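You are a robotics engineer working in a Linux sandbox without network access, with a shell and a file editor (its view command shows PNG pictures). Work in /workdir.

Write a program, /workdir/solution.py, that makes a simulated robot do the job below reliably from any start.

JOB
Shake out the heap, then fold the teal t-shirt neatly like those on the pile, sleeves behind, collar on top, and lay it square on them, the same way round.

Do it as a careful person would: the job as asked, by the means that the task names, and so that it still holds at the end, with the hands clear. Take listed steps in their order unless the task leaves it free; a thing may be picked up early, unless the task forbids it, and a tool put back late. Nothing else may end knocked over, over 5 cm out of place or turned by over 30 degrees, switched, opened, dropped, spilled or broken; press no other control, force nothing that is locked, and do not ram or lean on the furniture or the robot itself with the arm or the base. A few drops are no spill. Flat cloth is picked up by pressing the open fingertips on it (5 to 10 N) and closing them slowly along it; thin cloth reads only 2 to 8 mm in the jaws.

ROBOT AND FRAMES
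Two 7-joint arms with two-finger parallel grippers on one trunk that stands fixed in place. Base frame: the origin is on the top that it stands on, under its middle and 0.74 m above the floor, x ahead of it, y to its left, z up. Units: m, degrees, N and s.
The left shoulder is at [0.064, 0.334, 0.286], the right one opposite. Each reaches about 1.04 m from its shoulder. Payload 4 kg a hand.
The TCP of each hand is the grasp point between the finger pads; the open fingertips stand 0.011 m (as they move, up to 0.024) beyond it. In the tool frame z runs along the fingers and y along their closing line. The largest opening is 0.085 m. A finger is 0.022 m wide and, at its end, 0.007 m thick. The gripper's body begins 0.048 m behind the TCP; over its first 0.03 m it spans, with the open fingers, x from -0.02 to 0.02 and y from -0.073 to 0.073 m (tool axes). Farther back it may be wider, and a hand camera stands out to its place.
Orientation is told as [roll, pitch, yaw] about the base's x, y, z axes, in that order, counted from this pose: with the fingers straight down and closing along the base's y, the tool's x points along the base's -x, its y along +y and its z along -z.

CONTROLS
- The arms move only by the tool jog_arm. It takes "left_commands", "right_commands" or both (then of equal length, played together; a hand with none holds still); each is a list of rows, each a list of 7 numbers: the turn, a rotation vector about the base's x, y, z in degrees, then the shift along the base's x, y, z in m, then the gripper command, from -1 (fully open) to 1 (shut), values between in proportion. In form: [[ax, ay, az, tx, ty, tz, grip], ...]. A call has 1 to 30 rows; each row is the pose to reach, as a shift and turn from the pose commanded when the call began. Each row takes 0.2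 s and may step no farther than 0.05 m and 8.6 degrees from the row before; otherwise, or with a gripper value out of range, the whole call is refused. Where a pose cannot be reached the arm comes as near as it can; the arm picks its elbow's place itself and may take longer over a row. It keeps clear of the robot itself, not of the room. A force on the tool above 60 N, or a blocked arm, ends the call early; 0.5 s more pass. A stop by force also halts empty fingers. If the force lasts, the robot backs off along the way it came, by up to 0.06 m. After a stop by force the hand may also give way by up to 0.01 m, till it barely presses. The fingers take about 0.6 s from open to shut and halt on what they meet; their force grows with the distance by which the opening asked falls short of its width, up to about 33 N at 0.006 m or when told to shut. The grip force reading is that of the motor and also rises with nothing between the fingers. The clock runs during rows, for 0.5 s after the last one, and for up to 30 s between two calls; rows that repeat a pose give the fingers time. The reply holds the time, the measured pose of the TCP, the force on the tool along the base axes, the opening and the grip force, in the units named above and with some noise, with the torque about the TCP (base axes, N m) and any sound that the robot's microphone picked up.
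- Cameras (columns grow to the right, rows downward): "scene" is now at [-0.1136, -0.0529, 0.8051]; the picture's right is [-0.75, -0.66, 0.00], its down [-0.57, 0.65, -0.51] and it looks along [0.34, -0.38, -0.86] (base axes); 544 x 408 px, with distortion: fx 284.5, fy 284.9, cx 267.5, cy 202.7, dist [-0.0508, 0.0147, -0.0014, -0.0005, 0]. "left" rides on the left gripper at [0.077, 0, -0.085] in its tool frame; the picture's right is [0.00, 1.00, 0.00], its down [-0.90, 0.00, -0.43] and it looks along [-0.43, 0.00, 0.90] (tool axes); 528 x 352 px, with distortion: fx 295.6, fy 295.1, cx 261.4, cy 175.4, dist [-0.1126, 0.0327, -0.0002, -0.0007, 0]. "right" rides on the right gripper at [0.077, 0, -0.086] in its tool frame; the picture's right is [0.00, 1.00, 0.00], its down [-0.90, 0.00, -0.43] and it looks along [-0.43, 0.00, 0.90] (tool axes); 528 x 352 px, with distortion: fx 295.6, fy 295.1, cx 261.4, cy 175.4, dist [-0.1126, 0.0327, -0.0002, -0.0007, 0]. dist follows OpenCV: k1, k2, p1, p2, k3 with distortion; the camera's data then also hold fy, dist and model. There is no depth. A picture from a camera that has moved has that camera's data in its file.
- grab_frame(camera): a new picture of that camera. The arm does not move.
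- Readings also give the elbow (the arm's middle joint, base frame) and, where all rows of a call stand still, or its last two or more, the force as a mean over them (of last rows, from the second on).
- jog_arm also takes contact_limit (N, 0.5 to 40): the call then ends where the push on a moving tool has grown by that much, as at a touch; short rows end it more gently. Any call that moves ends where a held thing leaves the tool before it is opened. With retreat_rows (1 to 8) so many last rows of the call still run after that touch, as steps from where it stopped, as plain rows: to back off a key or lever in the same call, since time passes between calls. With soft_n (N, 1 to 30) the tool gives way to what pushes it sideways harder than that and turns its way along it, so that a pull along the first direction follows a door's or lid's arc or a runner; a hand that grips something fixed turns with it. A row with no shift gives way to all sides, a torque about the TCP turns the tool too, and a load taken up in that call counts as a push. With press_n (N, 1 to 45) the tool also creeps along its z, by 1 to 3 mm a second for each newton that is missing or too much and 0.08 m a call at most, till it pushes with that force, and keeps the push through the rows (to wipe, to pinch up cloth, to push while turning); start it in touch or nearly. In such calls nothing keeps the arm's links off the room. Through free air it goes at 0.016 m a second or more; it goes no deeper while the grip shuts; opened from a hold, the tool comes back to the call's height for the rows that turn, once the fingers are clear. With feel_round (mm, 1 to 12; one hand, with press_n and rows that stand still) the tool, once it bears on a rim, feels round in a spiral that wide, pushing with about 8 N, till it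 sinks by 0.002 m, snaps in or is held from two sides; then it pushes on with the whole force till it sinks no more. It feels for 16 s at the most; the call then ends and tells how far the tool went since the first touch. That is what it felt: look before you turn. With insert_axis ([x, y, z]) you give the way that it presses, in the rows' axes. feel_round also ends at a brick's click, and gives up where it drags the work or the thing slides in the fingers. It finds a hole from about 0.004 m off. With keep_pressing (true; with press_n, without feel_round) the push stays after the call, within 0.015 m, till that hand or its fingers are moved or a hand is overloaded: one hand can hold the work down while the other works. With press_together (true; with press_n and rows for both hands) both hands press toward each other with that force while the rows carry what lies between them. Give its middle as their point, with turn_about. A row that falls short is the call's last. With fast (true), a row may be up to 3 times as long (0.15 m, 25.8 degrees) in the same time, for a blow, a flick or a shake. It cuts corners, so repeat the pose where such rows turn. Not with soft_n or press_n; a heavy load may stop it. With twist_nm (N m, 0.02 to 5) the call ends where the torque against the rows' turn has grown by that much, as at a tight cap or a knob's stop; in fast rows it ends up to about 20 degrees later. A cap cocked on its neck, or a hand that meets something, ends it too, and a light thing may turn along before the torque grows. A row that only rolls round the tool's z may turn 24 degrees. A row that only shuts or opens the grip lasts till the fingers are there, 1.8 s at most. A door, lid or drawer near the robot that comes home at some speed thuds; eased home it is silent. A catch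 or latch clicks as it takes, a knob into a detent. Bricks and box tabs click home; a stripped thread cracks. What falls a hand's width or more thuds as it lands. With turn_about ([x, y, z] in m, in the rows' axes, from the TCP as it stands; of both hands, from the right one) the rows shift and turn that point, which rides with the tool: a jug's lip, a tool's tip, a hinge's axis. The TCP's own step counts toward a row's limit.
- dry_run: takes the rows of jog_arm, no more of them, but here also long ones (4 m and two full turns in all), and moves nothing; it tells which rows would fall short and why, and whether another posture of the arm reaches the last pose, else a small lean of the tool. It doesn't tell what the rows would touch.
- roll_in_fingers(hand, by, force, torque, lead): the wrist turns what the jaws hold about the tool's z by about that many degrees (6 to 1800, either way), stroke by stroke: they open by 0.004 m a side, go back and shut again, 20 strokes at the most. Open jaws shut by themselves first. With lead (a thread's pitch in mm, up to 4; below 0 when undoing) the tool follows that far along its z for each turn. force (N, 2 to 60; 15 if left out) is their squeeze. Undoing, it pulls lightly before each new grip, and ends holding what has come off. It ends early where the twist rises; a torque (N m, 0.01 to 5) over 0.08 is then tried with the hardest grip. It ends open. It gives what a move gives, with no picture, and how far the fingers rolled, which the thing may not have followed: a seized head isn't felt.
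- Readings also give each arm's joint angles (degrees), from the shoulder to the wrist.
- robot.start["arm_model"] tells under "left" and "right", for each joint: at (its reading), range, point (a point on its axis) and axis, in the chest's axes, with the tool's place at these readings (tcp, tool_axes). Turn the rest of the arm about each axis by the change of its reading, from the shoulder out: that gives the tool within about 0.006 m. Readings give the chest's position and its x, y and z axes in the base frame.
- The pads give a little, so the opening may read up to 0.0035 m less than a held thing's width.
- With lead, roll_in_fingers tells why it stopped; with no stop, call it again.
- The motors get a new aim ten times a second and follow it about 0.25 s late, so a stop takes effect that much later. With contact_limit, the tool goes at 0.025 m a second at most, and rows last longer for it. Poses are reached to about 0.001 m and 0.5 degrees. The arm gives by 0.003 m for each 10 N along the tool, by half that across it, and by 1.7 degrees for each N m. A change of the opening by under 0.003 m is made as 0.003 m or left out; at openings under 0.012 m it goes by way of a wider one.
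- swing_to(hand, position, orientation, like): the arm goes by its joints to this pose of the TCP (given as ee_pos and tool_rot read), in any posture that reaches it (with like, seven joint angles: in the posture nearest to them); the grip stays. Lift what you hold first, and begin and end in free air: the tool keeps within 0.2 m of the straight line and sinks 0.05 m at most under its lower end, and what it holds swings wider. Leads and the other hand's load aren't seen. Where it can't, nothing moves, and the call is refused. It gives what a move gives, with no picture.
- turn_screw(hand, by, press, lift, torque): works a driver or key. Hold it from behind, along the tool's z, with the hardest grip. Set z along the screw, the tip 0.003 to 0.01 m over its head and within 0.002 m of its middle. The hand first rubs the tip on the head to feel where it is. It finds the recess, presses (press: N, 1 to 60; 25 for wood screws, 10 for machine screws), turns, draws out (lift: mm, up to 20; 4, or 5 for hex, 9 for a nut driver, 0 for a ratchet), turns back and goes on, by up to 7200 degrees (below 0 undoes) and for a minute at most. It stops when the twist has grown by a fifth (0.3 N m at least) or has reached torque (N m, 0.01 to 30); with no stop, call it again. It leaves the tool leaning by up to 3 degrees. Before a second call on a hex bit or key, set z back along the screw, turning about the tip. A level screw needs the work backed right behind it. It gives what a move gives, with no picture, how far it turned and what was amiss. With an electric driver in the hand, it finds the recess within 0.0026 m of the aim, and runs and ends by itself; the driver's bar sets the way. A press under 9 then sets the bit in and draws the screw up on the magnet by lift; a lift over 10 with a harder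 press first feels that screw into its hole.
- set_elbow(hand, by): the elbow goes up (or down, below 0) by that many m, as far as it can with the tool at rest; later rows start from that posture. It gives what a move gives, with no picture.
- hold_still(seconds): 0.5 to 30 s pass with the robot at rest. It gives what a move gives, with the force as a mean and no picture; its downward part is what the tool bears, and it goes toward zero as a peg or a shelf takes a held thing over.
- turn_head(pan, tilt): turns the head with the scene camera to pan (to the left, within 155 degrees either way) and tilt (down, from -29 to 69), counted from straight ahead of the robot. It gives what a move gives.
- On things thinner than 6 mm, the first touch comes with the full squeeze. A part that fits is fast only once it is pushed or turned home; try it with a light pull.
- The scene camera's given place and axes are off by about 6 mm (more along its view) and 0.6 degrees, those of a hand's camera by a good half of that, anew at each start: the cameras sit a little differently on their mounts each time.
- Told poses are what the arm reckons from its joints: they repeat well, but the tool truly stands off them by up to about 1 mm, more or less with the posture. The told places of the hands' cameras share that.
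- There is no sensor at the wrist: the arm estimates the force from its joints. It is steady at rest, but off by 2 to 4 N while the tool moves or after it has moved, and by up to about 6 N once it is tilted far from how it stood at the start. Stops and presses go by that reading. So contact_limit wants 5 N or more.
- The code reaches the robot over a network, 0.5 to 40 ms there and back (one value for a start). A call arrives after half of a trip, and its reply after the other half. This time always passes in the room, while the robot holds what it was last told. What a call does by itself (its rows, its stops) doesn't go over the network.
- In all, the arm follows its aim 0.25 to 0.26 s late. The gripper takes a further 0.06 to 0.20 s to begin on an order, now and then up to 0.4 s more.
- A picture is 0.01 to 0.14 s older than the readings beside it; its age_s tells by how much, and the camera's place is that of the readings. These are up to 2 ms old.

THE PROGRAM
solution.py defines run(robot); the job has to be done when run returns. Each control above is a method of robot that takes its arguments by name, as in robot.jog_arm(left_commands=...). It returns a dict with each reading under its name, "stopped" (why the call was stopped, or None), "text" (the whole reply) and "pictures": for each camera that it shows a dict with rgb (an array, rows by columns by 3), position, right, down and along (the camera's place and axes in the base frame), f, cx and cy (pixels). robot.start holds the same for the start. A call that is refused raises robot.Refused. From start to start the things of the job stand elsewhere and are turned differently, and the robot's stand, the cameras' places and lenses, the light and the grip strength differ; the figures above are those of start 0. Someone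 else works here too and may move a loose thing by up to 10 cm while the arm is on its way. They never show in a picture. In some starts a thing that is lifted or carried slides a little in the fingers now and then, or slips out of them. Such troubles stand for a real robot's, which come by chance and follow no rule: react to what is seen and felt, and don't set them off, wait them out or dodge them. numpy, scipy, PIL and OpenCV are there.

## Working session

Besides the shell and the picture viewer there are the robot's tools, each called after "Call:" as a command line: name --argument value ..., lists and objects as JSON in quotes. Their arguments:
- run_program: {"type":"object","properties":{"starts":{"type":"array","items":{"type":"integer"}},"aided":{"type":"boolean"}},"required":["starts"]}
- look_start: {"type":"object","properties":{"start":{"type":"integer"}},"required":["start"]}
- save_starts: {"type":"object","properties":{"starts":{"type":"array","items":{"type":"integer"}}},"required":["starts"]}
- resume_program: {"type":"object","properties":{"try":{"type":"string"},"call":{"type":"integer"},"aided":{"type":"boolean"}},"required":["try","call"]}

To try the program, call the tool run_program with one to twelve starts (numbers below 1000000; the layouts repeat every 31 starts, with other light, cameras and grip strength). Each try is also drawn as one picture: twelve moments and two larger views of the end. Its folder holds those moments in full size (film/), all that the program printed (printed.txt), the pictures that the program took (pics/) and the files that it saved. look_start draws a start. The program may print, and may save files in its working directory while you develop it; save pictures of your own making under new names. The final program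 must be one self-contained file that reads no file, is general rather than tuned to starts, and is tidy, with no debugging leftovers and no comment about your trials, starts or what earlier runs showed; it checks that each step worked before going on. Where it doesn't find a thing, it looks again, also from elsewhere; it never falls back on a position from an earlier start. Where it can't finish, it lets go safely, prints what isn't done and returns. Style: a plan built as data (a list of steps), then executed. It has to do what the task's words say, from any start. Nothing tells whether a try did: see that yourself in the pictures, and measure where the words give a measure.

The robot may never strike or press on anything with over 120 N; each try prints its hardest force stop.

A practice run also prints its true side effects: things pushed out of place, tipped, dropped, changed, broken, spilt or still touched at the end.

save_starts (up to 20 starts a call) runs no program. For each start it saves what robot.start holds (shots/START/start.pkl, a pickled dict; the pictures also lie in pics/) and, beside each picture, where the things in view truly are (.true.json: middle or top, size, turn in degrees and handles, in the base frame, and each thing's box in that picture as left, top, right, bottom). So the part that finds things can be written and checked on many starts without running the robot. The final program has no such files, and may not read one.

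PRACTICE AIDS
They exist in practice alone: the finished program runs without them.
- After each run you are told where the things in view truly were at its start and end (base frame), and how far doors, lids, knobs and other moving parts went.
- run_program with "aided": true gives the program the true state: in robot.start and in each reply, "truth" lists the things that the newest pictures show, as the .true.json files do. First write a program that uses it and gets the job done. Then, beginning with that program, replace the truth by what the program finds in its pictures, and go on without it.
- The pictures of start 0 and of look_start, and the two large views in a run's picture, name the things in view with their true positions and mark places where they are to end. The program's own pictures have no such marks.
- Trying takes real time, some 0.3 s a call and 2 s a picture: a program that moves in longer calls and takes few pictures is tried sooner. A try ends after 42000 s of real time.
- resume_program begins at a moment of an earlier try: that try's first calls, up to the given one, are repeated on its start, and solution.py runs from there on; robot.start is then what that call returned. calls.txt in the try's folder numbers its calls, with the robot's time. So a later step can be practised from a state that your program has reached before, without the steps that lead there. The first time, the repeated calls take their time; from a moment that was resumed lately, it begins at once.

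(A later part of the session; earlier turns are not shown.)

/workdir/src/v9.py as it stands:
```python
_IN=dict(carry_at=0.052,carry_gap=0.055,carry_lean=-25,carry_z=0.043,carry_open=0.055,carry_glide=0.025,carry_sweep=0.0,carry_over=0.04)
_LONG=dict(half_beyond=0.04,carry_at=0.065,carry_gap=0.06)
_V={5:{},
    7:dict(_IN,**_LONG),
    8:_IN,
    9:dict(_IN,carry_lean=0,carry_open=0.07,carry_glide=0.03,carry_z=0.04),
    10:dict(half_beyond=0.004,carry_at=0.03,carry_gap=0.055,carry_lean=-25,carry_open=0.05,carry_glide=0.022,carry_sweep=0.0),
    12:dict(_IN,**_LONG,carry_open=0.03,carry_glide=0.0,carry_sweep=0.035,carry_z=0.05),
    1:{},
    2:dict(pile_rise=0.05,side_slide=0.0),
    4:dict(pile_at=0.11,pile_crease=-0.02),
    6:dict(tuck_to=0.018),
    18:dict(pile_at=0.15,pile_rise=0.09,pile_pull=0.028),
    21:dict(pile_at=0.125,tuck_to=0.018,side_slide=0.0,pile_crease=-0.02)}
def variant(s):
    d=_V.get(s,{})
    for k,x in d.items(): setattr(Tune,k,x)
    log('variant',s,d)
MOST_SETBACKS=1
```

Call:
run_program --starts '[160,162,163,164,165,167,156,157,159,161,173,176]' --aided true

```text
start 160: the program ran to its end; ended at 315 s after 112 calls; force stops 0; side effects: none; picture: runs/021_start160/film.png
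truly, at the start (base frame, m): teal t-shirt middle [0.587, 0.054, 0.031], its own corners (two of the hem, then the upper outer ends) [[0.573, 0.13, 0.001], [0.589, 0.059, 0.002], [0.491, -0.006, 0.001], [0.657, 0.114, 0.001]], the middle of its top edge [0.571, -0.033, 0.005], 21% lying open; folded teal t-shirt middle [0.596, -0.239, 0.031], turned 180.0 degrees; folded teal t-shirt middle [0.586, -0.238, 0.01], turned 177.0 degrees
truly, at the end (base frame, m): teal t-shirt middle [0.599, -0.236, 0.058], its own corners (two of the hem, then the upper outer ends) [[0.638, -0.313, 0.051], [0.566, -0.309, 0.061], [0.586, -0.204, 0.055], [0.556, -0.264, 0.058]], the middle of its top edge [0.61, -0.334, 0.048], 25% lying open; folded teal t-shirt middle [0.596, -0.239, 0.031], turned 180.0 degrees; folded teal t-shirt middle [0.587, -0.238, 0.01], turned 177.0 degrees

start 162: the program ran to its end; ended at 305 s after 113 calls; force stops 0; side effects: none; picture: runs/021_start162/film.png
truly, at the start (base frame, m): teal t-shirt middle [0.506, 0.031, 0.031], its own corners (two of the hem, then the upper outer ends) [[0.491, 0.107, 0.001], [0.508, 0.037, 0.002], [0.411, -0.031, 0.001], [0.575, 0.093, 0.001]], the middle of its top edge [0.492, -0.056, 0.005], 20% lying open; folded teal t-shirt middle [0.476, -0.238, 0.031], turned -174.0 degrees; folded teal t-shirt middle [0.471, -0.24, 0.01], turned -177.0 degrees
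truly, at the end (base frame, m): teal t-shirt middle [0.458, -0.211, 0.06], its own corners (two of the hem, then the upper outer ends) [[0.359, -0.162, 0.009], [0.416, -0.257, 0.043], [0.473, -0.192, 0.054], [0.486, -0.197, 0.053]], the middle of its top edge [0.499, -0.319, 0.043], 26% lying open; folded teal t-shirt middle [0.476, -0.238, 0.031], turned -174.0 degrees; folded teal t-shirt middle [0.471, -0.24, 0.01], turned -177.0 degrees

start 163: the program ran to its end; ended at 301 s after 113 calls; force stops 0; side effects: none; picture: runs/021_start163/film.png
truly, at the start (base frame, m): teal t-shirt middle [0.497, 0.089, 0.031], its own corners (two of the hem, then the upper outer ends) [[0.483, 0.165, 0.001], [0.499, 0.094, 0.002], [0.401, 0.028, 0.001], [0.567, 0.15, 0.001]], the middle of its top edge [0.481, 0.002, 0.005], 20% lying open; folded teal t-shirt middle [0.472, -0.235, 0.031], turned 179.0 degrees; folded teal t-shirt middle [0.462, -0.233, 0.01], turned 176.0 degrees
truly, at the end (base frame, m): teal t-shirt middle [0.485, -0.206, 0.051], its own corners (two of the hem, then the upper outer ends) [[0.536, -0.316, 0.043], [0.563, -0.066, 0.002], [0.402, -0.156, 0.048], [0.484, -0.247, 0.053]], the middle of its top edge [0.461, -0.336, 0.043], 37% lying open; folded teal t-shirt middle [0.472, -0.235, 0.031], turned 179.0 degrees; folded teal t-shirt middle [0.462, -0.233, 0.01], turned 176.0 degrees

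start 164: the program ran to its end; ended at 304 s after 110 calls; force stops 0; side effects: none; picture: runs/021_start164/film.png
truly, at the start (base frame, m): teal t-shirt middle [0.508, 0.061, 0.031], its own corners (two of the hem, then the upper outer ends) [[0.5, 0.139, 0.001], [0.51, 0.066, 0.002], [0.407, 0.009, 0.001], [0.583, 0.116, 0.001]], the middle of its top edge [0.485, -0.024, 0.005], 21% lying open; folded teal t-shirt middle [0.451, -0.222, 0.031], turned -165.0 degrees; folded teal t-shirt middle [0.449, -0.224, 0.01], turned -168.0 degrees
truly, at the end (base frame, m): teal t-shirt middle [0.454, -0.228, 0.056], its own corners (two of the hem, then the upper outer ends) [[0.491, -0.286, 0.045], [0.415, -0.289, 0.043], [0.487, -0.25, 0.053], [0.422, -0.271, 0.06]], the middle of its top edge [0.475, -0.317, 0.043], 26% lying open; folded teal t-shirt middle [0.451, -0.222, 0.031], turned -165.0 degrees; folded teal t-shirt middle [0.449, -0.224, 0.01], turned -168.0 degrees

start 165: the program ran to its end; ended at 323 s after 125 calls; force stops 0; side effects: none; picture: runs/021_start165/film.png
truly, at the start (base frame, m): teal t-shirt middle [0.426, 0.065, 0.031], its own corners (two of the hem, then the upper outer ends) [[0.404, 0.14, 0.001], [0.428, 0.071, 0.002], [0.337, -0.005, 0.001], [0.49, 0.133, 0.001]], the middle of its top edge [0.419, -0.023, 0.005], 20% lying open; folded teal t-shirt middle [0.454, -0.237, 0.031], turned -179.0 degrees; folded teal t-shirt middle [0.446, -0.236, 0.01], turned 179.0 degrees
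truly, at the end (base frame, m): teal t-shirt middle [0.458, -0.175, 0.041], its own corners (two of the hem, then the upper outer ends) [[0.485, 0.032, 0.002], [0.483, -0.021, 0.01], [0.42, -0.289, 0.043], [0.458, -0.218, 0.043]], the middle of its top edge [0.435, -0.341, 0.043], 44% lying open; folded teal t-shirt middle [0.454, -0.237, 0.031], turned -179.0 degrees; folded teal t-shirt middle [0.446, -0.236, 0.01], turned 179.0 degrees

start 167: the program ran to its end; ended at 319 s after 113 calls; force stops 0; side effects: none; picture: runs/021_start167/film.png
truly, at the start (base frame, m): teal t-shirt middle [0.617, 0.063, 0.031], its own corners (two of the hem, then the upper outer ends) [[0.614, 0.141, 0.001], [0.62, 0.068, 0.002], [0.513, 0.017, 0.001], [0.695, 0.113, 0.001]], the middle of its top edge [0.589, -0.021, 0.005], 21% lying open; folded teal t-shirt middle [0.519, -0.213, 0.031], turned -177.0 degrees; folded teal t-shirt middle [0.511, -0.213, 0.01], turned -180.0 degrees
truly, at the end (base frame, m): teal t-shirt middle [0.534, -0.226, 0.057], its own corners (two of the hem, then the upper outer ends) [[0.564, -0.295, 0.046], [0.482, -0.28, 0.054], [0.516, -0.201, 0.047], [0.508, -0.223, 0.06]], the middle of its top edge [0.529, -0.31, 0.043], 25% lying open; folded teal t-shirt middle [0.519, -0.213, 0.031], turned -177.0 degrees; folded teal t-shirt middle [0.511, -0.213, 0.01], turned -180.0 degrees

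start 156: the program ran to its end; ended at 263 s after 95 calls; force stops 0; side effects: none; picture: runs/021_start156/film.png
truly, at the start (base frame, m): teal t-shirt middle [0.184, 0.133, 0.031], its own corners (two of the hem, then the upper outer ends) [[0.118, 0.176, 0.001], [0.181, 0.139, 0.002], [0.162, 0.022, 0.001], [0.188, 0.226, 0.001]], the middle of its top edge [0.236, 0.062, 0.005], 20% lying open; folded teal t-shirt middle [0.359, -0.109, 0.031], turned -137.0 degrees; folded teal t-shirt middle [0.35, -0.116, 0.01], turned -140.0 degrees
truly, at the end (base frame, m): teal t-shirt middle [0.351, -0.104, 0.056], its own corners (two of the hem, then the upper outer ends) [[0.393, -0.156, 0.05], [0.362, -0.14, 0.049], [0.405, -0.113, 0.051], [0.352, -0.089, 0.06]], the middle of its top edge [0.447, -0.174, 0.043], 26% lying open

start 157: the program ran to its end; ended at 263 s after 91 calls; force stops 0; side effects: none; picture: runs/021_start157/film.png
truly, at the start (base frame, m): teal t-shirt middle [0.195, 0.06, 0.031], its own corners (two of the hem, then the upper outer ends) [[0.121, 0.085, 0.001], [0.191, 0.065, 0.002], [0.202, -0.053, 0.001], [0.176, 0.151, 0.001]], the middle of its top edge [0.263, 0.005, 0.005], 21% lying open; folded teal t-shirt middle [0.382, -0.15, 0.031], turned -138.0 degrees; folded teal t-shirt middle [0.372, -0.157, 0.01], turned -140.0 degrees
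truly, at the end (base frame, m): teal t-shirt middle [0.371, -0.134, 0.058], its own corners (two of the hem, then the upper outer ends) [[0.42, -0.193, 0.05], [0.398, -0.189, 0.05], [0.341, -0.205, 0.055], [0.375, -0.051, 0.063]], the middle of its top edge [0.474, -0.198, 0.048], 27% lying open; folded teal t-shirt middle [0.382, -0.15, 0.031], turned -138.0 degrees

start 159: the program ran to its end; ended at 269 s after 98 calls; force stops 0; side effects: none; picture: runs/021_start159/film.png
truly, at the start (base frame, m): teal t-shirt middle [0.252, 0.08, 0.031], its own corners (two of the hem, then the upper outer ends) [[0.186, 0.121, 0.001], [0.249, 0.086, 0.002], [0.232, -0.031, 0.001], [0.254, 0.173, 0.001]], the middle of its top edge [0.306, 0.011, 0.005], 21% lying open; folded teal t-shirt middle [0.4, -0.13, 0.031], turned -128.0 degrees; folded teal t-shirt middle [0.399, -0.134, 0.01], turned -131.0 degrees
truly, at the end (base frame, m): teal t-shirt middle [0.384, -0.127, 0.057], its own corners (two of the hem, then the upper outer ends) [[0.451, -0.169, 0.051], [0.437, -0.171, 0.055], [0.347, -0.161, 0.058], [0.372, -0.104, 0.063]], the middle of its top edge [0.481, -0.182, 0.044], 25% lying open

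start 161: the program ran to its end; ended at 271 s after 96 calls; force stops 0; side effects: none; picture: runs/021_start161/film.png
truly, at the start (base frame, m): teal t-shirt middle [0.16, 0.148, 0.031], its own corners (two of the hem, then the upper outer ends) [[0.095, 0.19, 0.001], [0.158, 0.153, 0.002], [0.138, 0.037, 0.001], [0.164, 0.241, 0.001]], the middle of its top edge [0.213, 0.077, 0.005], 21% lying open; folded teal t-shirt middle [0.395, -0.071, 0.031], turned -136.0 degrees; folded teal t-shirt middle [0.388, -0.077, 0.01], turned -138.0 degrees
truly, at the end (base frame, m): teal t-shirt middle [0.389, -0.064, 0.057], its own corners (two of the hem, then the upper outer ends) [[0.451, -0.106, 0.05], [0.424, -0.12, 0.054], [0.341, -0.121, 0.059], [0.402, -0.034, 0.056]], the middle of its top edge [0.48, -0.138, 0.043], 25% lying open

start 173: the program ran to its end; ended at 258 s after 93 calls; force stops 0; side effects: none; picture: runs/021_start173/film.png
truly, at the start (base frame, m): teal t-shirt middle [0.152, 0.143, 0.031], its own corners (two of the hem, then the upper outer ends) [[0.082, 0.178, 0.001], [0.149, 0.148, 0.002], [0.141, 0.03, 0.001], [0.147, 0.235, 0.001]], the middle of its top edge [0.21, 0.077, 0.005], 21% lying open; folded teal t-shirt middle [0.385, -0.098, 0.031], turned -137.0 degrees; folded teal t-shirt middle [0.376, -0.104, 0.01], turned -139.0 degrees
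truly, at the end (base frame, m): teal t-shirt middle [0.379, -0.094, 0.057], its own corners (two of the hem, then the upper outer ends) [[0.439, -0.141, 0.055], [0.413, -0.142, 0.05], [0.344, -0.141, 0.062], [0.448, -0.014, 0.037]], the middle of its top edge [0.455, -0.174, 0.043], 26% lying open

start 176: the program ran to its end; ended at 260 s after 96 calls; force stops 0; side effects: none; picture: runs/021_start176/film.png
truly, at the start (base frame, m): teal t-shirt middle [0.167, 0.1, 0.031], its own corners (two of the hem, then the upper outer ends) [[0.094, 0.129, 0.001], [0.163, 0.105, 0.002], [0.168, -0.013, 0.001], [0.152, 0.192, 0.001]], the middle of its top edge [0.232, 0.041, 0.005], 21% lying open; folded teal t-shirt middle [0.397, -0.119, 0.031], turned -124.0 degrees; folded teal t-shirt middle [0.397, -0.122, 0.01], turned -127.0 degrees
truly, at the end (base frame, m): teal t-shirt middle [0.394, -0.112, 0.052], its own corners (two of the hem, then the upper outer ends) [[0.522, -0.044, 0.005], [0.448, -0.154, 0.05], [0.406, -0.119, 0.054], [0.402, -0.092, 0.051]], the middle of its top edge [0.485, -0.18, 0.043], 32% lying open
```

```bash
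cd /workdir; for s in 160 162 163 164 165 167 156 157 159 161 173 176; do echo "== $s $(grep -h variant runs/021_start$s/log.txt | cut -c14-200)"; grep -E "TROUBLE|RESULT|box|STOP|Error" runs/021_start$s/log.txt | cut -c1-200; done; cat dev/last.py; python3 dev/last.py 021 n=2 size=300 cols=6
```

```text
== 160 variant 5 {}
  36.3    30    STOP jog_arm stopped in row 4 (right hand): the force on the tool changed by as much as was asked; the commanded pose now lies on the
  37.3    33    STOP jog_arm stopped in row 1 (right hand): the force on the tool changed by as much as was asked; the commanded pose now lies on the
  38.8    35    box [0.596, -0.236] -90.154 0.218 0.183 sticks 0.0
  91.7   528    STOP jog_arm stopped in row 5 (left hand): the force on the tool changed by as much as was asked; the commanded pose now lies on the 
 130.2   786    STOP jog_arm stopped in row 2 (right hand): the force on the tool changed by as much as was asked; the commanded pose now lies on the
 244.7  1663    box [0.596, -0.236] -90.111 0.216 0.184 sticks 0.0
 248.4  1666    box [0.448, 0.065] 42.354 0.216 0.177 sticks 0.0
 299.3  2236    RESULT (np.float64(0.0019870682861636707), (np.float64(0.006032868627790376), np.float64(0.012627170779605935)), np.float64(-7.0), np.float32(0.15547383))
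== 162 variant 7 {'carry_at': 0.065, 'carry_gap': 0.06, 'carry_lean': -25, 'carry_z': 0.043, 'carry_open': 0.055, 'carry_glide': 0.025, 'carry_sweep': 0.0, 'carry_over': 0.04, 'half_beyond': 0.0
  35.9    29    STOP jog_arm stopped in row 4 (right hand): the force on the tool changed by as much as was asked; the commanded pose now lies on the
  36.9    31    STOP jog_arm stopped in row 1 (right hand): the force on the tool changed by as much as was asked; the commanded pose now lies on the
  38.2    33    box [0.481, -0.24] -84.376 0.218 0.184 sticks 0.0
  95.0   591    STOP jog_arm stopped in row 5 (left hand): the force on the tool changed by as much as was asked; the commanded pose now lies on the 
 136.3   967    STOP jog_arm stopped in row 2 (left hand): the force on the tool changed by as much as was asked; the commanded pose now lies on the 
 237.2  1664    box [0.475, -0.229] -84.343 0.219 0.183 sticks 0.0
 241.1  1668    box [0.432, 0.246] 54.662 0.217 0.184 sticks 0.0
 294.4  2368    RESULT (np.float64(0.01851909995647004), (np.float64(0.043394741638920924), np.float64(0.017549017519138947)), np.float64(8.0), np.float32(0.31431153))
== 163 variant 8 {'carry_at': 0.052, 'carry_gap': 0.055, 'carry_lean': -25, 'carry_z': 0.043, 'carry_open': 0.055, 'carry_glide': 0.025, 'carry_sweep': 0.0, 'carry_over': 0.04}
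  37.3    30    STOP jog_arm stopped in row 4 (right hand): the force on the tool changed by as much as was asked; the commanded pose now lies on the
  38.4    32    STOP jog_arm stopped in row 1 (right hand): the force on the tool changed by as much as was asked; the commanded pose now lies on the
  39.8    34    box [0.472, -0.238] -92.061 0.223 0.188 sticks 0.0
  91.8   491    STOP jog_arm stopped in row 5 (left hand): the force on the tool changed by as much as was asked; the commanded pose now lies on the 
 133.1   728    STOP jog_arm stopped in row 2 (right hand): the force on the tool changed by as much as was asked; the commanded pose now lies on the
 233.3  1418    box [0.478, -0.232] -91.502 0.216 0.181 sticks 0.0
 237.0  1421    box [0.442, 0.126] 30.456 0.218 0.189 sticks 0.0
 289.4  2155    RESULT (np.float64(0.058462281713466485), (np.float64(0.016992282976339784), np.float64(0.008892531174201617)), np.float64(-12.0), np.float32(0.15735288))
== 164 variant 9 {'carry_at': 0.052, 'carry_gap': 0.055, 'carry_lean': 0, 'carry_z': 0.04, 'carry_open': 0.07, 'carry_glide': 0.03, 'carry_sweep': 0.0, 'carry_over': 0.04}
  36.2    30    STOP jog_arm stopped in row 4 (right hand): the force on the tool changed by as much as was asked; the commanded pose now lies on the
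  37.3    32    STOP jog_arm stopped in row 1 (right hand): the force on the tool changed by as much as was asked; the commanded pose now lies on the
  38.8    34    box [0.45, -0.221] -75.687 0.217 0.183 sticks 0.0
  92.7   510    STOP jog_arm stopped in row 5 (right hand): the force on the tool changed by as much as was asked; the commanded pose now lies on the
 130.3   781    STOP jog_arm stopped in row 2 (left hand): the force on the tool changed by as much as was asked; the commanded pose now lies on the 
 239.2  1471    box [0.45, -0.221] -75.904 0.218 0.182 sticks 0.0
 242.8  1474    box [0.465, 0.142] 15.675 0.219 0.188 sticks 0.0
 290.1  2062    RESULT (np.float64(0.010860874526709197), (np.float64(0.028000000000000004), np.float64(0.014000000000000033)), np.float64(0.0), np.float32(0.15872799))
== 165 variant 10 {'half_beyond': 0.004, 'carry_at': 0.03, 'carry_gap': 0.055, 'carry_lean': -25, 'carry_open': 0.05, 'carry_glide': 0.022, 'carry_sweep': 0.0}
  33.5    27    STOP jog_arm stopped in row 4 (right hand): the force on the tool changed by as much as was asked; the commanded pose now lies on the
  34.5    29    STOP jog_arm stopped in row 1 (right hand): the force on the tool changed by as much as was asked; the commanded pose now lies on the
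  36.0    32    box [0.454, -0.233] -88.556 0.217 0.182 sticks 0.0
  92.0   503    STOP jog_arm stopped in row 5 (right hand): the force on the tool changed by as much as was asked; the commanded pose now lies on the
 128.7   759    STOP jog_arm stopped in row 2 (left hand): the force on the tool changed by as much as was asked; the commanded pose now lies on the 
 226.3  1298 TROUBLE the right hand caught no cloth -> None l w0.0044 g23 z0.028 F[1.0, 0.3, 6.9] r w0.0000 g18 z0.030 F[1.1, 3.2, 6.9]
 255.8  1781    box [0.452, -0.233] -88.577 0.217 0.183 sticks 0.0
 260.1  1785    box [0.422, 0.246] 58.003 0.226 0.174 sticks 0.0
 310.6  2327    RESULT (np.float64(0.1414555742778611), (np.float64(0.03038524522528029), np.float64(-0.008649083198132863)), np.float64(-3.0), np.float32(0.21815617))
== 167 variant 12 {'carry_at': 0.065, 'carry_gap': 0.06, 'carry_lean': -25, 'carry_z': 0.05, 'carry_open': 0.03, 'carry_glide': 0.0, 'carry_sweep': 0.035, 'carry_over': 0.04, 'half_beyond': 0.04
  36.5    30    STOP jog_arm stopped in row 4 (right hand): the force on the tool changed by as much as was asked; the commanded pose now lies on the
  37.5    32    STOP jog_arm stopped in row 1 (right hand): the force on the tool changed by as much as was asked; the commanded pose now lies on the
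  39.0    35    box [0.52, -0.213] -87.426 0.221 0.189 sticks 0.001
  98.7   626    STOP jog_arm stopped in row 5 (right hand): the force on the tool changed by as much as was asked; the commanded pose now lies on the
 142.7  1095    STOP jog_arm stopped in row 2 (right hand): the force on the tool changed by as much as was asked; the commanded pose now lies on the
 257.7  1995    box [0.519, -0.209] -87.834 0.216 0.182 sticks 0.0
 261.0  1998    box [0.487, 0.131] 27.518 0.218 0.189 sticks 0.0
 307.0  2374    RESULT (np.float64(0.030411406506844138), (np.float64(0.04227636202018017), np.float64(0.018372384152861524)), np.float64(-12.0), np.float32(0.18113254))
== 156 variant 1 {}
  39.2    32    STOP jog_arm stopped in row 4 (left hand): the force on the tool changed by as much as was asked; the commanded pose now lies on the 
  40.2    34    STOP jog_arm stopped in row 1 (left hand): the force on the tool changed by as much as was asked; the commanded pose now lies on the 
  41.5    36    box [0.355, -0.11] -47.628 0.223 0.187 sticks 0.0
  98.7   546    STOP jog_arm stopped in row 2 (left hand): the force on the tool changed by as much as was asked; the commanded pose now lies on the 
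 102.5   614    STOP jog_arm stopped in row 4 (left hand): the force on the tool changed by as much as was asked; the commanded pose now lies on the 
 103.7   634    STOP jog_arm stopped in row 1 (left hand): the force on the tool changed by as much as was asked; the commanded pose now lies on the 
 105.1   658    STOP jog_arm stopped in row 2 (left hand): the force on the tool changed by as much as was asked; the commanded pose now lies on the 
 147.6  1079    STOP jog_arm stopped in row 2 (left hand): the force on the tool changed by as much as was asked; the commanded pose now lies on the 
 251.1  2093    RESULT (np.float64(0.002507481554140892), (np.float64(0.018000000000000044), np.float64(0.016000000000000018)), np.float64(4.0), np.float32(0.13701251))
== 157 variant 2 {'pile_rise': 0.05, 'side_slide': 0.0}
  39.6    33    STOP jog_arm stopped in row 4 (left hand): the force on the tool changed by as much as was asked; the commanded pose now lies on the 
  40.6    35    STOP jog_arm stopped in row 1 (left hand): the force on the tool changed by as much as was asked; the commanded pose now lies on the 
  42.6    38    box [0.376, -0.146] -47.678 0.219 0.186 sticks 0.0
 100.2   511    STOP jog_arm stopped in row 4 (right hand): the force on the tool changed by as much as was asked; the commanded pose now lies on the
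 144.6   869    STOP jog_arm stopped in row 2 (right hand): the force on the tool changed by as much as was asked; the commanded pose now lies on the
 250.6  1863    RESULT (np.float64(0.0070479519440025395), (np.float64(-0.004187144508008394), np.float64(0.02557092993766592)), np.float64(8.0), np.float32(0.19318204))
== 159 variant 4 {'pile_at': 0.11, 'pile_crease': -0.02}
  39.6    33    STOP jog_arm stopped in row 4 (left hand): the force on the tool changed by as much as was asked; the commanded pose now lies on the 
  40.6    35    STOP jog_arm stopped in row 1 (left hand): the force on the tool changed by as much as was asked; the commanded pose now lies on the 
  42.0    37    box [0.398, -0.129] -37.937 0.219 0.185 sticks 0.0
 103.5   620    STOP jog_arm stopped in row 5 (left hand): the force on the tool changed by as much as was asked; the commanded pose now lies on the 
 144.4   960    STOP jog_arm stopped in row 2 (right hand): the force on the tool changed by as much as was asked; the commanded pose now lies on the
 256.1  1985    RESULT (np.float64(0.002536784886237542), (np.float64(0.004187144508008432), np.float64(0.010429070062334084)), np.float64(5.0), np.float32(0.13168104))
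== 161 variant 6 {'tuck_to': 0.018}
  40.4    33    STOP jog_arm stopped in row 4 (left hand): the force on the tool changed by as much as was asked; the commanded pose now lies on the 
  41.4    35    STOP jog_arm stopped in row 1 (left hand): the force on the tool changed by as much as was asked; the commanded pose now lies on the 
  42.9    37    box [0.396, -0.065] -45.937 0.219 0.186 sticks 0.0
 101.7   485    STOP jog_arm stopped in row 3 (right hand): the force on the tool changed by as much as was asked; the commanded pose now lies on the
 104.1   529    STOP jog_arm stopped in row 3 (right hand): the force on the tool changed by as much as was asked; the commanded pose now lies on the
 145.3   877    STOP jog_arm stopped in row 2 (right hand): the force on the tool changed by as much as was asked; the commanded pose now lies on the
 258.1  2101    RESULT (np.float64(0.007139908629914732), (np.float64(0.01599999999999994), np.float64(0.013999999999999943)), np.float64(4.0), np.float32(0.16013302))
== 173 variant 18 {'pile_at': 0.15, 'pile_rise': 0.09, 'pile_pull': 0.028}
  40.4    32    STOP jog_arm stopped in row 4 (left hand): the force on the tool changed by as much as was asked; the commanded pose now lies on the 
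  41.4    35    STOP jog_arm stopped in row 1 (left hand): the force on the tool changed by as much as was asked; the commanded pose now lies on the 
  42.7    37    box [0.386, -0.097] -47.085 0.215 0.181 sticks 0.0
 103.8   603    STOP jog_arm stopped in row 3 (left hand): the force on the tool changed by as much as was asked; the commanded pose now lies on the 
 106.0   640    STOP jog_arm stopped in row 3 (left hand): the force on the tool changed by as much as was asked; the commanded pose now lies on the 
 147.2  1031    STOP jog_arm stopped in row 2 (right hand): the force on the tool changed by as much as was asked; the commanded pose now lies on the
 246.2  2121    RESULT (np.float64(0.019723468433247), (np.float64(0.008230969345062226), np.float64(-0.009592842356192812)), np.float64(-6.0), np.float32(0.22619577))
== 176 variant 21 {'pile_at': 0.125, 'tuck_to': 0.018, 'side_slide': 0.0, 'pile_crease': -0.02}
  39.9    34    STOP jog_arm stopped in row 4 (left hand): the force on the tool changed by as much as was asked; the commanded pose now lies on the 
  41.0    36    STOP jog_arm stopped in row 1 (left hand): the force on the tool changed by as much as was asked; the commanded pose now lies on the 
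  43.1    39    box [0.404, -0.118] -34.179 0.22 0.185 sticks 0.0
  98.3   447    STOP jog_arm stopped in row 3 (left hand): the force on the tool changed by as much as was asked; the commanded pose now lies on the 
  99.7   468    STOP jog_arm stopped in row 2 (left hand): the force on the tool changed by as much as was asked; the commanded pose now lies on the 
 101.2   493    STOP jog_arm stopped in row 2 (left hand): the force on the tool changed by as much as was asked; the commanded pose now lies on the 
 102.6   519    STOP jog_arm stopped in row 2 (left hand): the force on the tool changed by as much as was asked; the commanded pose now lies on the 
 144.5   829    STOP jog_arm stopped in row 2 (right hand): the force on the tool changed by as much as was asked; the commanded pose now lies on the
 246.8  1827    RESULT (np.float64(0.03935523719978937), (np.float64(0.008000000000000012), np.float64(5.204170427930421e-18)), np.float64(3.0), np.float32(0.22634842))
"""last.py RUN starts... n=2 : the last n top views of each start, in a grid"""
import sys,glob,cv2,numpy as np
opts=dict(a.split('=') for a in sys.argv[1:] if '=' in a); args=[a for a in sys.argv[1:] if '=' not in a]
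n=int(opts.get('n',2)); size=int(opts.get('size',200)); crop=int(opts.get('crop',100)); cols=int(opts.get('cols',8))
ims=[]
for a in args:
  for d in sorted(glob.glob(f'/workdir/runs/{a}*')):
    fs=sorted(glob.glob(d+'/v*.png'))
    if 'only' in opts: fs=[f for f in fs if any(k in f.split('/')[-1] for k in opts['only'].split(','))]
    fs=fs[-n:]
    for f in fs:
        im=cv2.imread(f); im=cv2.resize(im[crop:-crop,crop:-crop],(size,size),interpolation=cv2.INTER_AREA if size<im.shape[0]-2*crop else cv2.INTER_CUBIC)
        cv2.putText(im,d.split('/')[-1].replace('start','')+':'+f.split('/')[-1][1:-4],(2,12),0,0.42,(0,0,255),1); ims.append(im)
    ims+=[np.zeros((size,size,3),np.uint8)]*(n-len(fs))
ims+=[np.zeros((size,size,3),np.uint8)]*(-len(ims)%cols)
cv2.imwrite('/workdir/pics/v.png',np.vstack([np.hstack(ims[i:i+cols]) for i in range(0,len(ims),cols)]))
```

```bash
cd /workdir; python3 dev/last.py 021 n=2 size=260 crop=110 cols=6; python3 - <<'P'
import cv2,glob,numpy as np
ims=[]
for d in sorted(glob.glob('/workdir/runs/021*')):
    im=cv2.imread(d+'/close.png')
    if im is None: im=np.zeros((352,528,3),np.uint8)
    cv2.putText(im,d[-3:],(4,20),0,0.7,(0,0,255),2); ims.append(im)
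cv2.imwrite('/workdir/pics/c.png',np.vstack([np.hstack(ims[i:i+3]) for i in range(0,12,3)]))
P
```

```text
(no output)
```

View /workdir/pics/v.png

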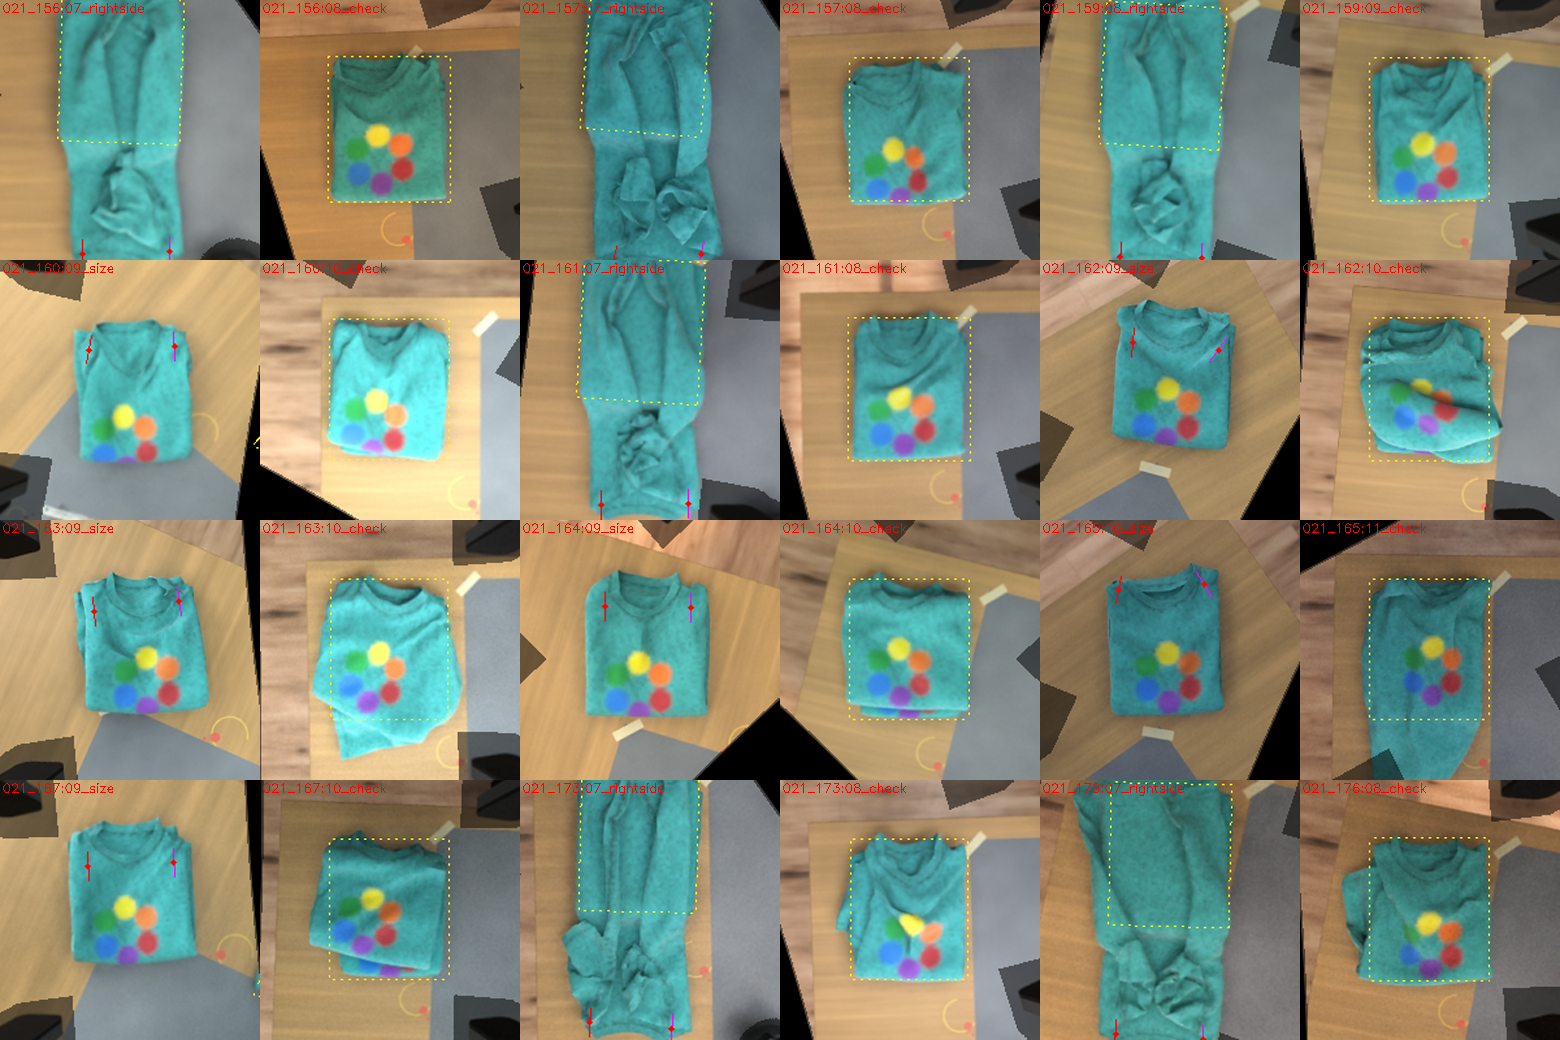

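View /workdir/pics/c.png

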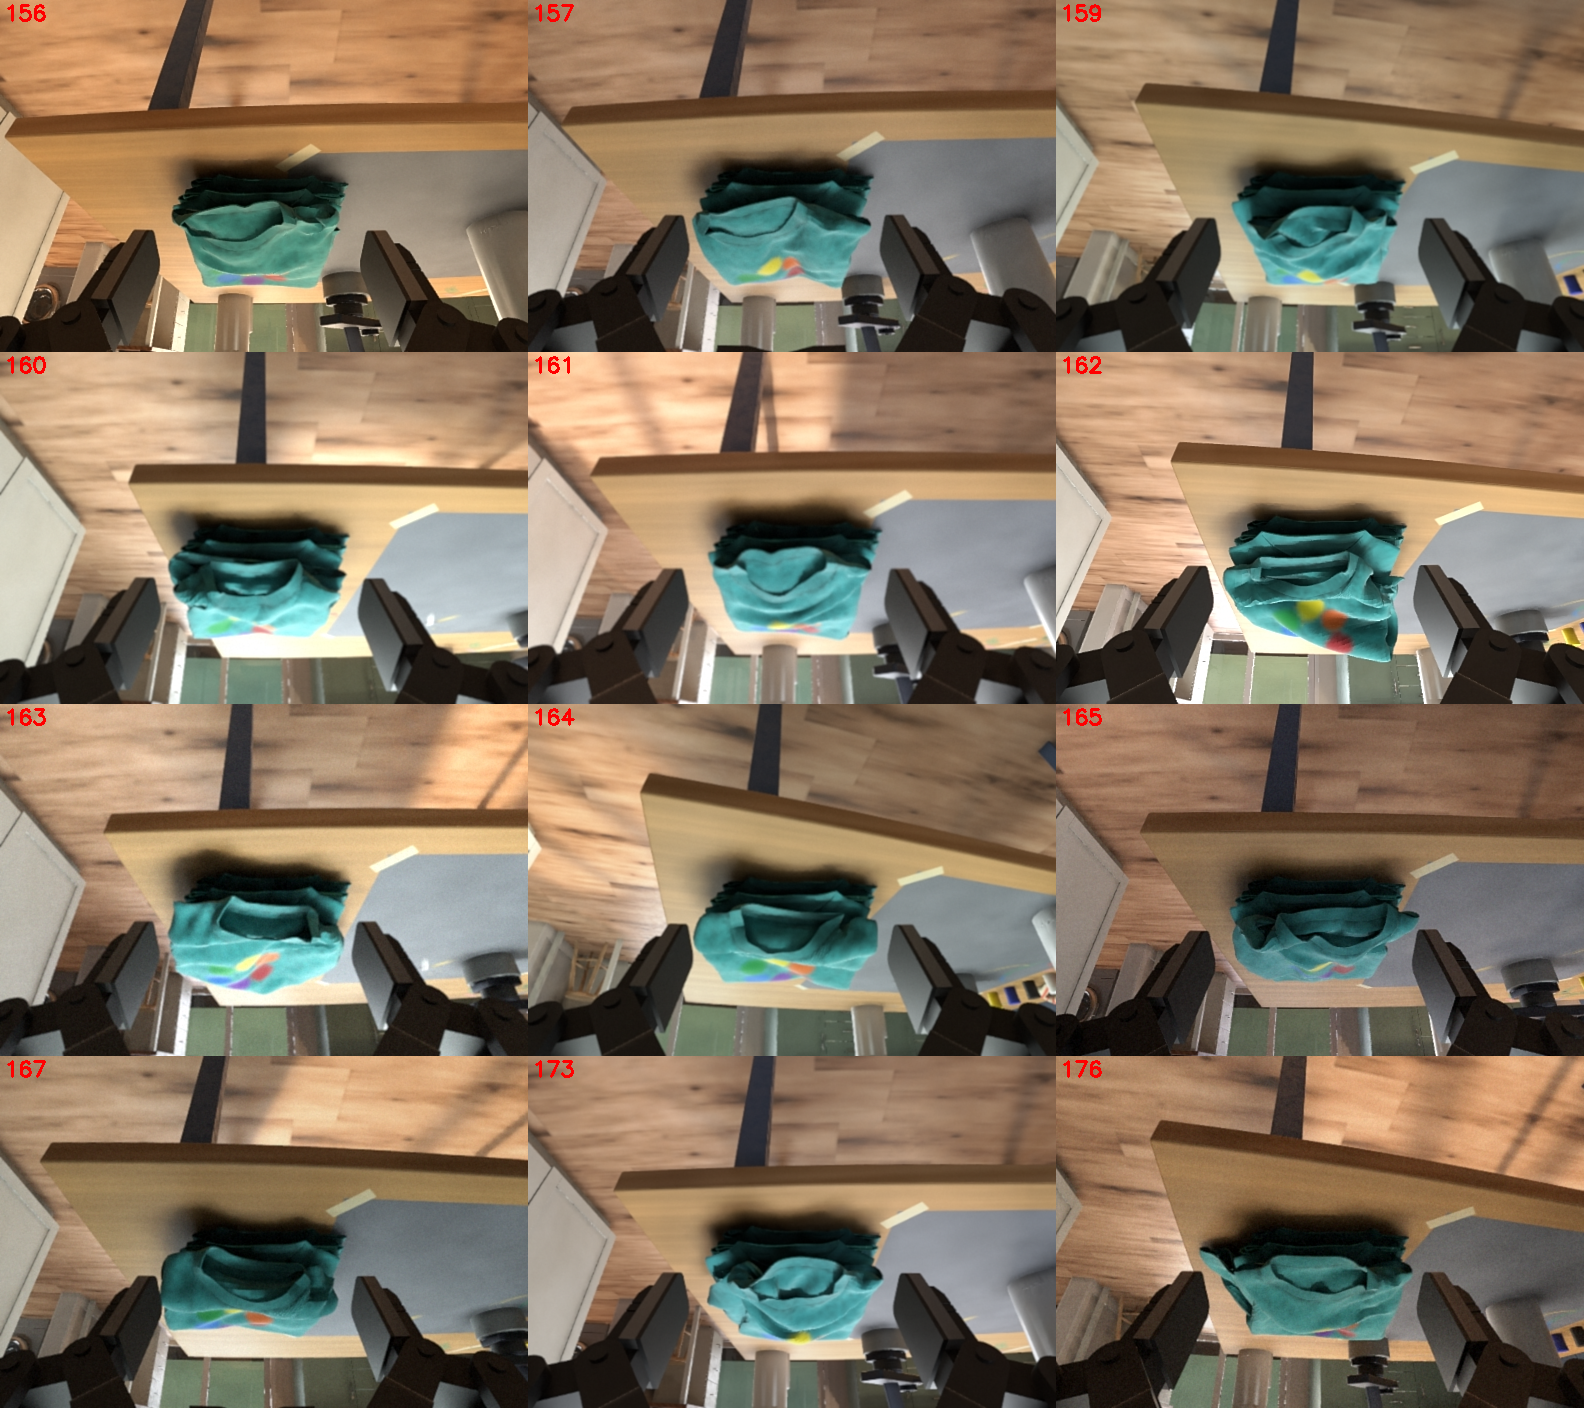

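```bash
cd /workdir; for s in 160 162 163 164 165 167; do echo "== $s"; sed -n '/STEP half/,$p' runs/021_start$s/log.txt | grep -E "outline|route|pinched|truth|box|regrip|RESULT" | cut -c14-330; done
```

```text
== 160
   outline s 0.0 0.441 0.03:-75/72 0.06:-84/90 0.12:-78/77 0.18:-83/79 0.24:-85/81 0.30:-83/82 0.36:-80/85 0.40:-79/90
   route 7.9 l at [0.167, -0.073] yaw 310 lean 12/22 r at [0.248, -0.18] yaw 310 lean 18/18
   regrip l w0.0029 g7 z0.031 F[-0.3, 0.3, 0.7] r w0.0035 g7 z0.029 F[-0.1, 0.5, -1.7]
   pinched l w0.0029 g7 z0.031 F[-0.3, 0.3, 0.7] r w0.0035 g7 z0.029 F[-0.1, 0.5, -1.7]
   truth own [[0.497, 0.144, 0.012], [0.526, 0.103, 0.015], [0.42, 0.029, 0.014], [0.498, 0.043, 0.027]] neck [0.524, 0.144, 0.011] top 0.043 open 0.26
   box [0.596, -0.236] -90.111 0.216 0.184 sticks 0.0
   truth own [[0.497, 0.144, 0.012], [0.526, 0.103, 0.015], [0.42, 0.029, 0.014], [0.498, 0.043, 0.027]] neck [0.524, 0.144, 0.011] top 0.043 open 0.26 corners [[0.427, -0.067, 0.007], [0.572, 0.065, 0.01], [0.463, 0.199, 0.002], [0.321, 0.054, 0.02]]
   box [0.448, 0.065] 42.354 0.216 0.177 sticks 0.0
   route 45.0 l at [0.454, 0.16] yaw 117 lean 12/45 r at [0.543, 0.062] yaw 132 lean 18/48
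   pinched l w0.0073 g15 z0.032 F[0.5, -0.6, 7.9] r w0.0084 g22 z0.032 F[-3.0, -2.1, 8.3]
   truth own [[0.638, -0.313, 0.051], [0.566, -0.309, 0.061], [0.586, -0.204, 0.055], [0.556, -0.264, 0.058]] neck [0.61, -0.334, 0.048] top 0.087 open 0.25 corners [[0.679, -0.35, 0.05], [0.694, -0.159, 0.052], [0.524, -0.129, 0.057], [0.504, -0.316, 0.049]]
   RESULT (np.float64(0.0019870682861636707), (np.float64(0.006032868627790376), np.float64(0.012627170779605935)), np.float64(-7.0), np.float32(0.15547383))
== 162
   outline s 0.0 0.449 0.03:-80/81 0.06:-83/87 0.12:-83/84 0.18:-83/79 0.24:-83/75 0.30:-81/81 0.36:-79/85 0.40:-77/87
   route 6.7 r at [0.203, -0.007] yaw 150 lean 18/35 l at [0.315, -0.082] yaw 330 lean 6/11
   pinched l w0.0031 g30 z0.029 F[1.0, 0.4, 6.0] r w0.0025 g30 z0.028 F[0.4, 0.4, 8.1]
   truth own [[0.465, 0.336, 0.009], [0.486, 0.299, 0.007], [0.404, 0.269, 0.009], [0.472, 0.233, 0.026]] neck [0.484, 0.336, 0.004] top 0.041 open 0.26
   box [0.475, -0.229] -84.343 0.219 0.183 sticks 0.0
   truth own [[0.465, 0.336, 0.009], [0.486, 0.299, 0.007], [0.404, 0.269, 0.009], [0.472, 0.233, 0.026]] neck [0.484, 0.336, 0.004] top 0.041 open 0.26 corners [[0.447, 0.113, 0.01], [0.551, 0.264, 0.011], [0.408, 0.372, 0.015], [0.31, 0.212, 0.018]]
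   box [0.432, 0.246] 54.662 0.217 0.184 sticks 0.0
   route 18.1 l at [0.403, 0.32] yaw 145 lean 12/36 r at [0.511, 0.243] yaw 115 lean 18/24
   regrip l w0.0059 g16 z0.037 F[1.6, 1.7, 3.5] r w0.0059 g12 z0.033 F[1.0, 0.6, 5.1]
   pinched l w0.0059 g16 z0.037 F[1.6, 1.7, 3.5] r w0.0059 g12 z0.033 F[1.0, 0.6, 5.1]
   truth own [[0.359, -0.162, 0.009], [0.416, -0.257, 0.043], [0.473, -0.192, 0.054], [0.486, -0.197, 0.053]] neck [0.499, -0.319, 0.043] top 0.121 open 0.26 corners [[0.435, -0.328, 0.05], [0.577, -0.302, 0.053], [0.541, -0.153, 0.059], [0.36, -0.118, 0.016]]
   RESULT (np.float64(0.01851909995647004), (np.float64(0.043394741638920924), np.float64(0.017549017519138947)), np.float64(8.0), np.float32(0.31431153))
== 163
   outline s 0.0 0.44 0.03:-77/71 0.06:-83/86 0.12:-87/87 0.18:-89/82 0.24:-88/84 0.30:-84/84 0.36:-82/89 0.40:-82/88
   route 21.4 l at [0.119, 0.076] yaw 309 lean 0/22 r at [0.159, -0.053] yaw 309 lean 18/22
   pinched l w0.0040 g37 z0.028 F[0.2, 1.6, 8.0] r w0.0043 g37 z0.029 F[0.4, 0.4, 9.1]
   truth own [[0.497, 0.217, 0.005], [0.502, 0.153, 0.01], [0.468, 0.07, 0.018], [0.451, 0.136, 0.02]] neck [0.533, 0.174, 0.002] top 0.044 open 0.26
   box [0.478, -0.232] -91.502 0.216 0.181 sticks 0.0
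   truth own [[0.497, 0.217, 0.005], [0.502, 0.153, 0.01], [0.468, 0.07, 0.018], [0.451, 0.136, 0.02]] neck [0.533, 0.174, 0.002] top 0.044 open 0.26 corners [[0.399, 0.006, 0.026], [0.557, 0.093, 0.005], [0.47, 0.259, 0.002], [0.316, 0.168, 0.009]]
   box [0.442, 0.126] 30.456 0.218 0.189 sticks 0.0
   route 14.9 l at [0.458, 0.212] yaw 120 lean 12/47 r at [0.525, 0.098] yaw 120 lean 18/22
   regrip l w0.0076 g21 z0.034 F[-0.3, 0.2, 6.8] r w0.0036 g37 z0.035 F[-0.9, -0.5, 3.2]
   pinched l w0.0076 g21 z0.034 F[-0.3, 0.2, 6.8] r w0.0036 g37 z0.035 F[-0.9, -0.5, 3.2]
   truth own [[0.536, -0.316, 0.043], [0.563, -0.066, 0.002], [0.402, -0.156, 0.048], [0.484, -0.247, 0.053]] neck [0.461, -0.336, 0.043] top 0.079 open 0.37 corners [[0.422, -0.335, 0.048], [0.558, -0.345, 0.042], [0.562, -0.053, 0.015], [0.379, -0.119, 0.024]]
   RESULT (np.float64(0.058462281713466485), (np.float64(0.016992282976339784), np.float64(0.008892531174201617)), np.float64(-12.0), np.float32(0.15735288))
== 164
   outline s 0.0 0.439 0.03:-88/77 0.06:-86/85 0.12:-81/83 0.18:-85/79 0.24:-87/87 0.30:-89/89 0.36:-88/90 0.40:-88/92
   route 13.9 l at [0.131, 0.108] yaw 272 lean 6/11 r at [0.173, -0.019] yaw 302 lean 24/35
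   pinched l w0.0035 g29 z0.027 F[1.6, -0.9, 8.9] r w0.0027 g29 z0.030 F[2.5, 2.6, 7.5]
   truth own [[0.54, 0.178, 0.011], [0.556, 0.121, 0.004], [0.483, 0.177, 0.01], [0.504, 0.105, 0.015]] neck [0.574, 0.174, 0.003] top 0.035 open 0.28
   box [0.45, -0.221] -75.904 0.218 0.182 sticks 0.0
   truth own [[0.54, 0.178, 0.011], [0.556, 0.121, 0.004], [0.483, 0.177, 0.01], [0.504, 0.105, 0.015]] neck [0.574, 0.174, 0.003] top 0.035 open 0.28 corners [[0.397, 0.022, 0.005], [0.584, 0.085, 0.015], [0.528, 0.253, 0.002], [0.343, 0.2, 0.021]]
   box [0.465, 0.142] 15.675 0.219 0.188 sticks 0.0
   route 12.9 l at [0.502, 0.221] yaw 106 lean 12/35 r at [0.538, 0.093] yaw 106 lean 18/35
   pinched l w0.0085 g18 z0.034 F[2.3, -0.5, 8.7] r w0.0120 g27 z0.034 F[0.8, -1.1, 7.5]
   truth own [[0.491, -0.286, 0.045], [0.415, -0.289, 0.043], [0.487, -0.25, 0.053], [0.422, -0.271, 0.06]] neck [0.475, -0.317, 0.043] top 0.086 open 0.26 corners [[0.385, -0.328, 0.048], [0.557, -0.304, 0.05], [0.523, -0.118, 0.047], [0.34, -0.156, 0.061]]
   RESULT (np.float64(0.010860874526709197), (np.float64(0.028000000000000004), np.float64(0.014000000000000033)), np.float64(0.0), np.float32(0.15872799))
== 165
   outline s 0.0 0.444 0.03:-79/85 0.06:-87/88 0.12:-82/84 0.18:-82/78 0.24:-82/78 0.30:-84/84 0.36:-81/85 0.40:-79/87
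   route 8.8 r at [0.184, 0.015] yaw 145 lean 18/35 l at [0.287, -0.071] yaw 325 lean 6/6
   outline s 0.0 0.444 0.03:-79/85 0.06:-87/88 0.12:-82/84 0.18:-82/78 0.24:-82/78 0.30:-84/84 0.36:-81/85 0.40:-79/87
   route 9.2 r at [0.187, 0.02] yaw 145 lean 24/35 l at [0.29, -0.066] yaw 325 lean 0/0
   regrip l w0.0068 g12 z0.028 F[0.7, 0.0, 7.3] r w0.0048 g14 z0.031 F[0.1, 2.1, -0.7]
   pinched l w0.0068 g12 z0.028 F[0.7, 0.0, 7.3] r w0.0048 g14 z0.031 F[0.1, 2.1, -0.7]
   truth own [[0.44, 0.321, 0.012], [0.467, 0.283, 0.009], [0.48, 0.213, 0.011], [0.474, 0.247, 0.02]] neck [0.477, 0.327, 0.013] top 0.046 open 0.26
   box [0.452, -0.233] -88.577 0.217 0.183 sticks 0.0
   truth own [[0.44, 0.321, 0.012], [0.467, 0.283, 0.009], [0.48, 0.213, 0.011], [0.474, 0.247, 0.02]] neck [0.477, 0.327, 0.013] top 0.046 open 0.26 corners [[0.439, 0.108, 0.004], [0.552, 0.284, 0.027], [0.404, 0.362, 0.02], [0.298, 0.203, 0.014]]
   box [0.422, 0.246] 58.003 0.226 0.174 sticks 0.0
   route 28.6 l at [0.41, 0.351] yaw 133 lean 18/35 r at [0.522, 0.281] yaw 358 lean 18/35
   regrip l w0.0044 g23 z0.029 F[-1.5, 0.5, 6.9] r w0.0064 g22 z0.033 F[-0.5, 1.7, 3.8]
   pinched l w0.0044 g23 z0.029 F[-1.5, 0.5, 6.9] r w0.0064 g22 z0.033 F[-0.5, 1.7, 3.8]
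   truth own [[0.485, 0.032, 0.002], [0.483, -0.021, 0.01], [0.42, -0.289, 0.043], [0.458, -0.218, 0.043]] neck [0.435, -0.341, 0.043] top 0.085 open 0.44 corners [[0.527, -0.323, 0.065], [0.54, 0.045, 0.009], [0.46, 0.048, 0.003], [0.354, -0.34, 0.051]]
   RESULT (np.float64(0.1414555742778611), (np.float64(0.03038524522528029), np.float64(-0.008649083198132863)), np.float64(-3.0), np.float32(0.21815617))
== 167
   outline s -0.0 0.442 0.03:-81/89 0.06:-85/89 0.12:-89/89 0.18:-92/88 0.24:-94/88 0.30:-92/92 0.36:-90/98 0.40:-89/98
   route 11.0 l at [0.145, 0.05] yaw 280 lean 0/6 r at [0.202, -0.071] yaw 310 lean 24/35
   regrip l w0.0027 g6 z0.030 F[0.6, -0.8, 0.8] r w0.0032 g23 z0.029 F[2.2, 1.7, 7.7]
   pinched l w0.0027 g6 z0.030 F[0.6, -0.8, 0.8] r w0.0032 g23 z0.029 F[2.2, 1.7, 7.7]
   truth own [[0.546, 0.206, 0.002], [0.565, 0.124, 0.01], [0.464, 0.112, 0.005], [0.496, 0.105, 0.02]] neck [0.579, 0.187, 0.004] top 0.043 open 0.28
   box [0.519, -0.209] -87.834 0.216 0.182 sticks 0.0
   truth own [[0.546, 0.206, 0.002], [0.565, 0.124, 0.01], [0.464, 0.112, 0.005], [0.496, 0.105, 0.02]] neck [0.579, 0.187, 0.004] top 0.043 open 0.28 corners [[0.44, 0.004, 0.003], [0.596, 0.083, 0.008], [0.515, 0.261, 0.005], [0.351, 0.171, 0.015]]
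   box [0.487, 0.131] 27.518 0.218 0.189 sticks 0.0
   route 13.2 l at [0.495, 0.21] yaw 118 lean 12/47 r at [0.556, 0.093] yaw 118 lean 18/22
   pinched l w0.0121 g20 z0.034 F[-1.1, -1.5, 8.9] r w0.0083 g14 z0.034 F[1.7, 0.2, 6.6]
   truth own [[0.564, -0.295, 0.046], [0.482, -0.28, 0.054], [0.516, -0.201, 0.047], [0.508, -0.223, 0.06]] neck [0.529, -0.31, 0.043] top 0.092 open 0.25 corners [[0.608, -0.324, 0.045], [0.642, -0.154, 0.059], [0.455, -0.121, 0.049], [0.446, -0.295, 0.065]]
   RESULT (np.float64(0.030411406506844138), (np.float64(0.04227636202018017), np.float64(0.018372384152861524)), np.float64(-12.0), np.float32(0.18113254))
```

```bash
cd /workdir; python3 dev/last.py 021_start160 021_start162 021_start163 021_start164 021_start165 021_start167 n=5 size=300 crop=70 cols=5 only=measure,side,size,check
```

```text
(no output)
```

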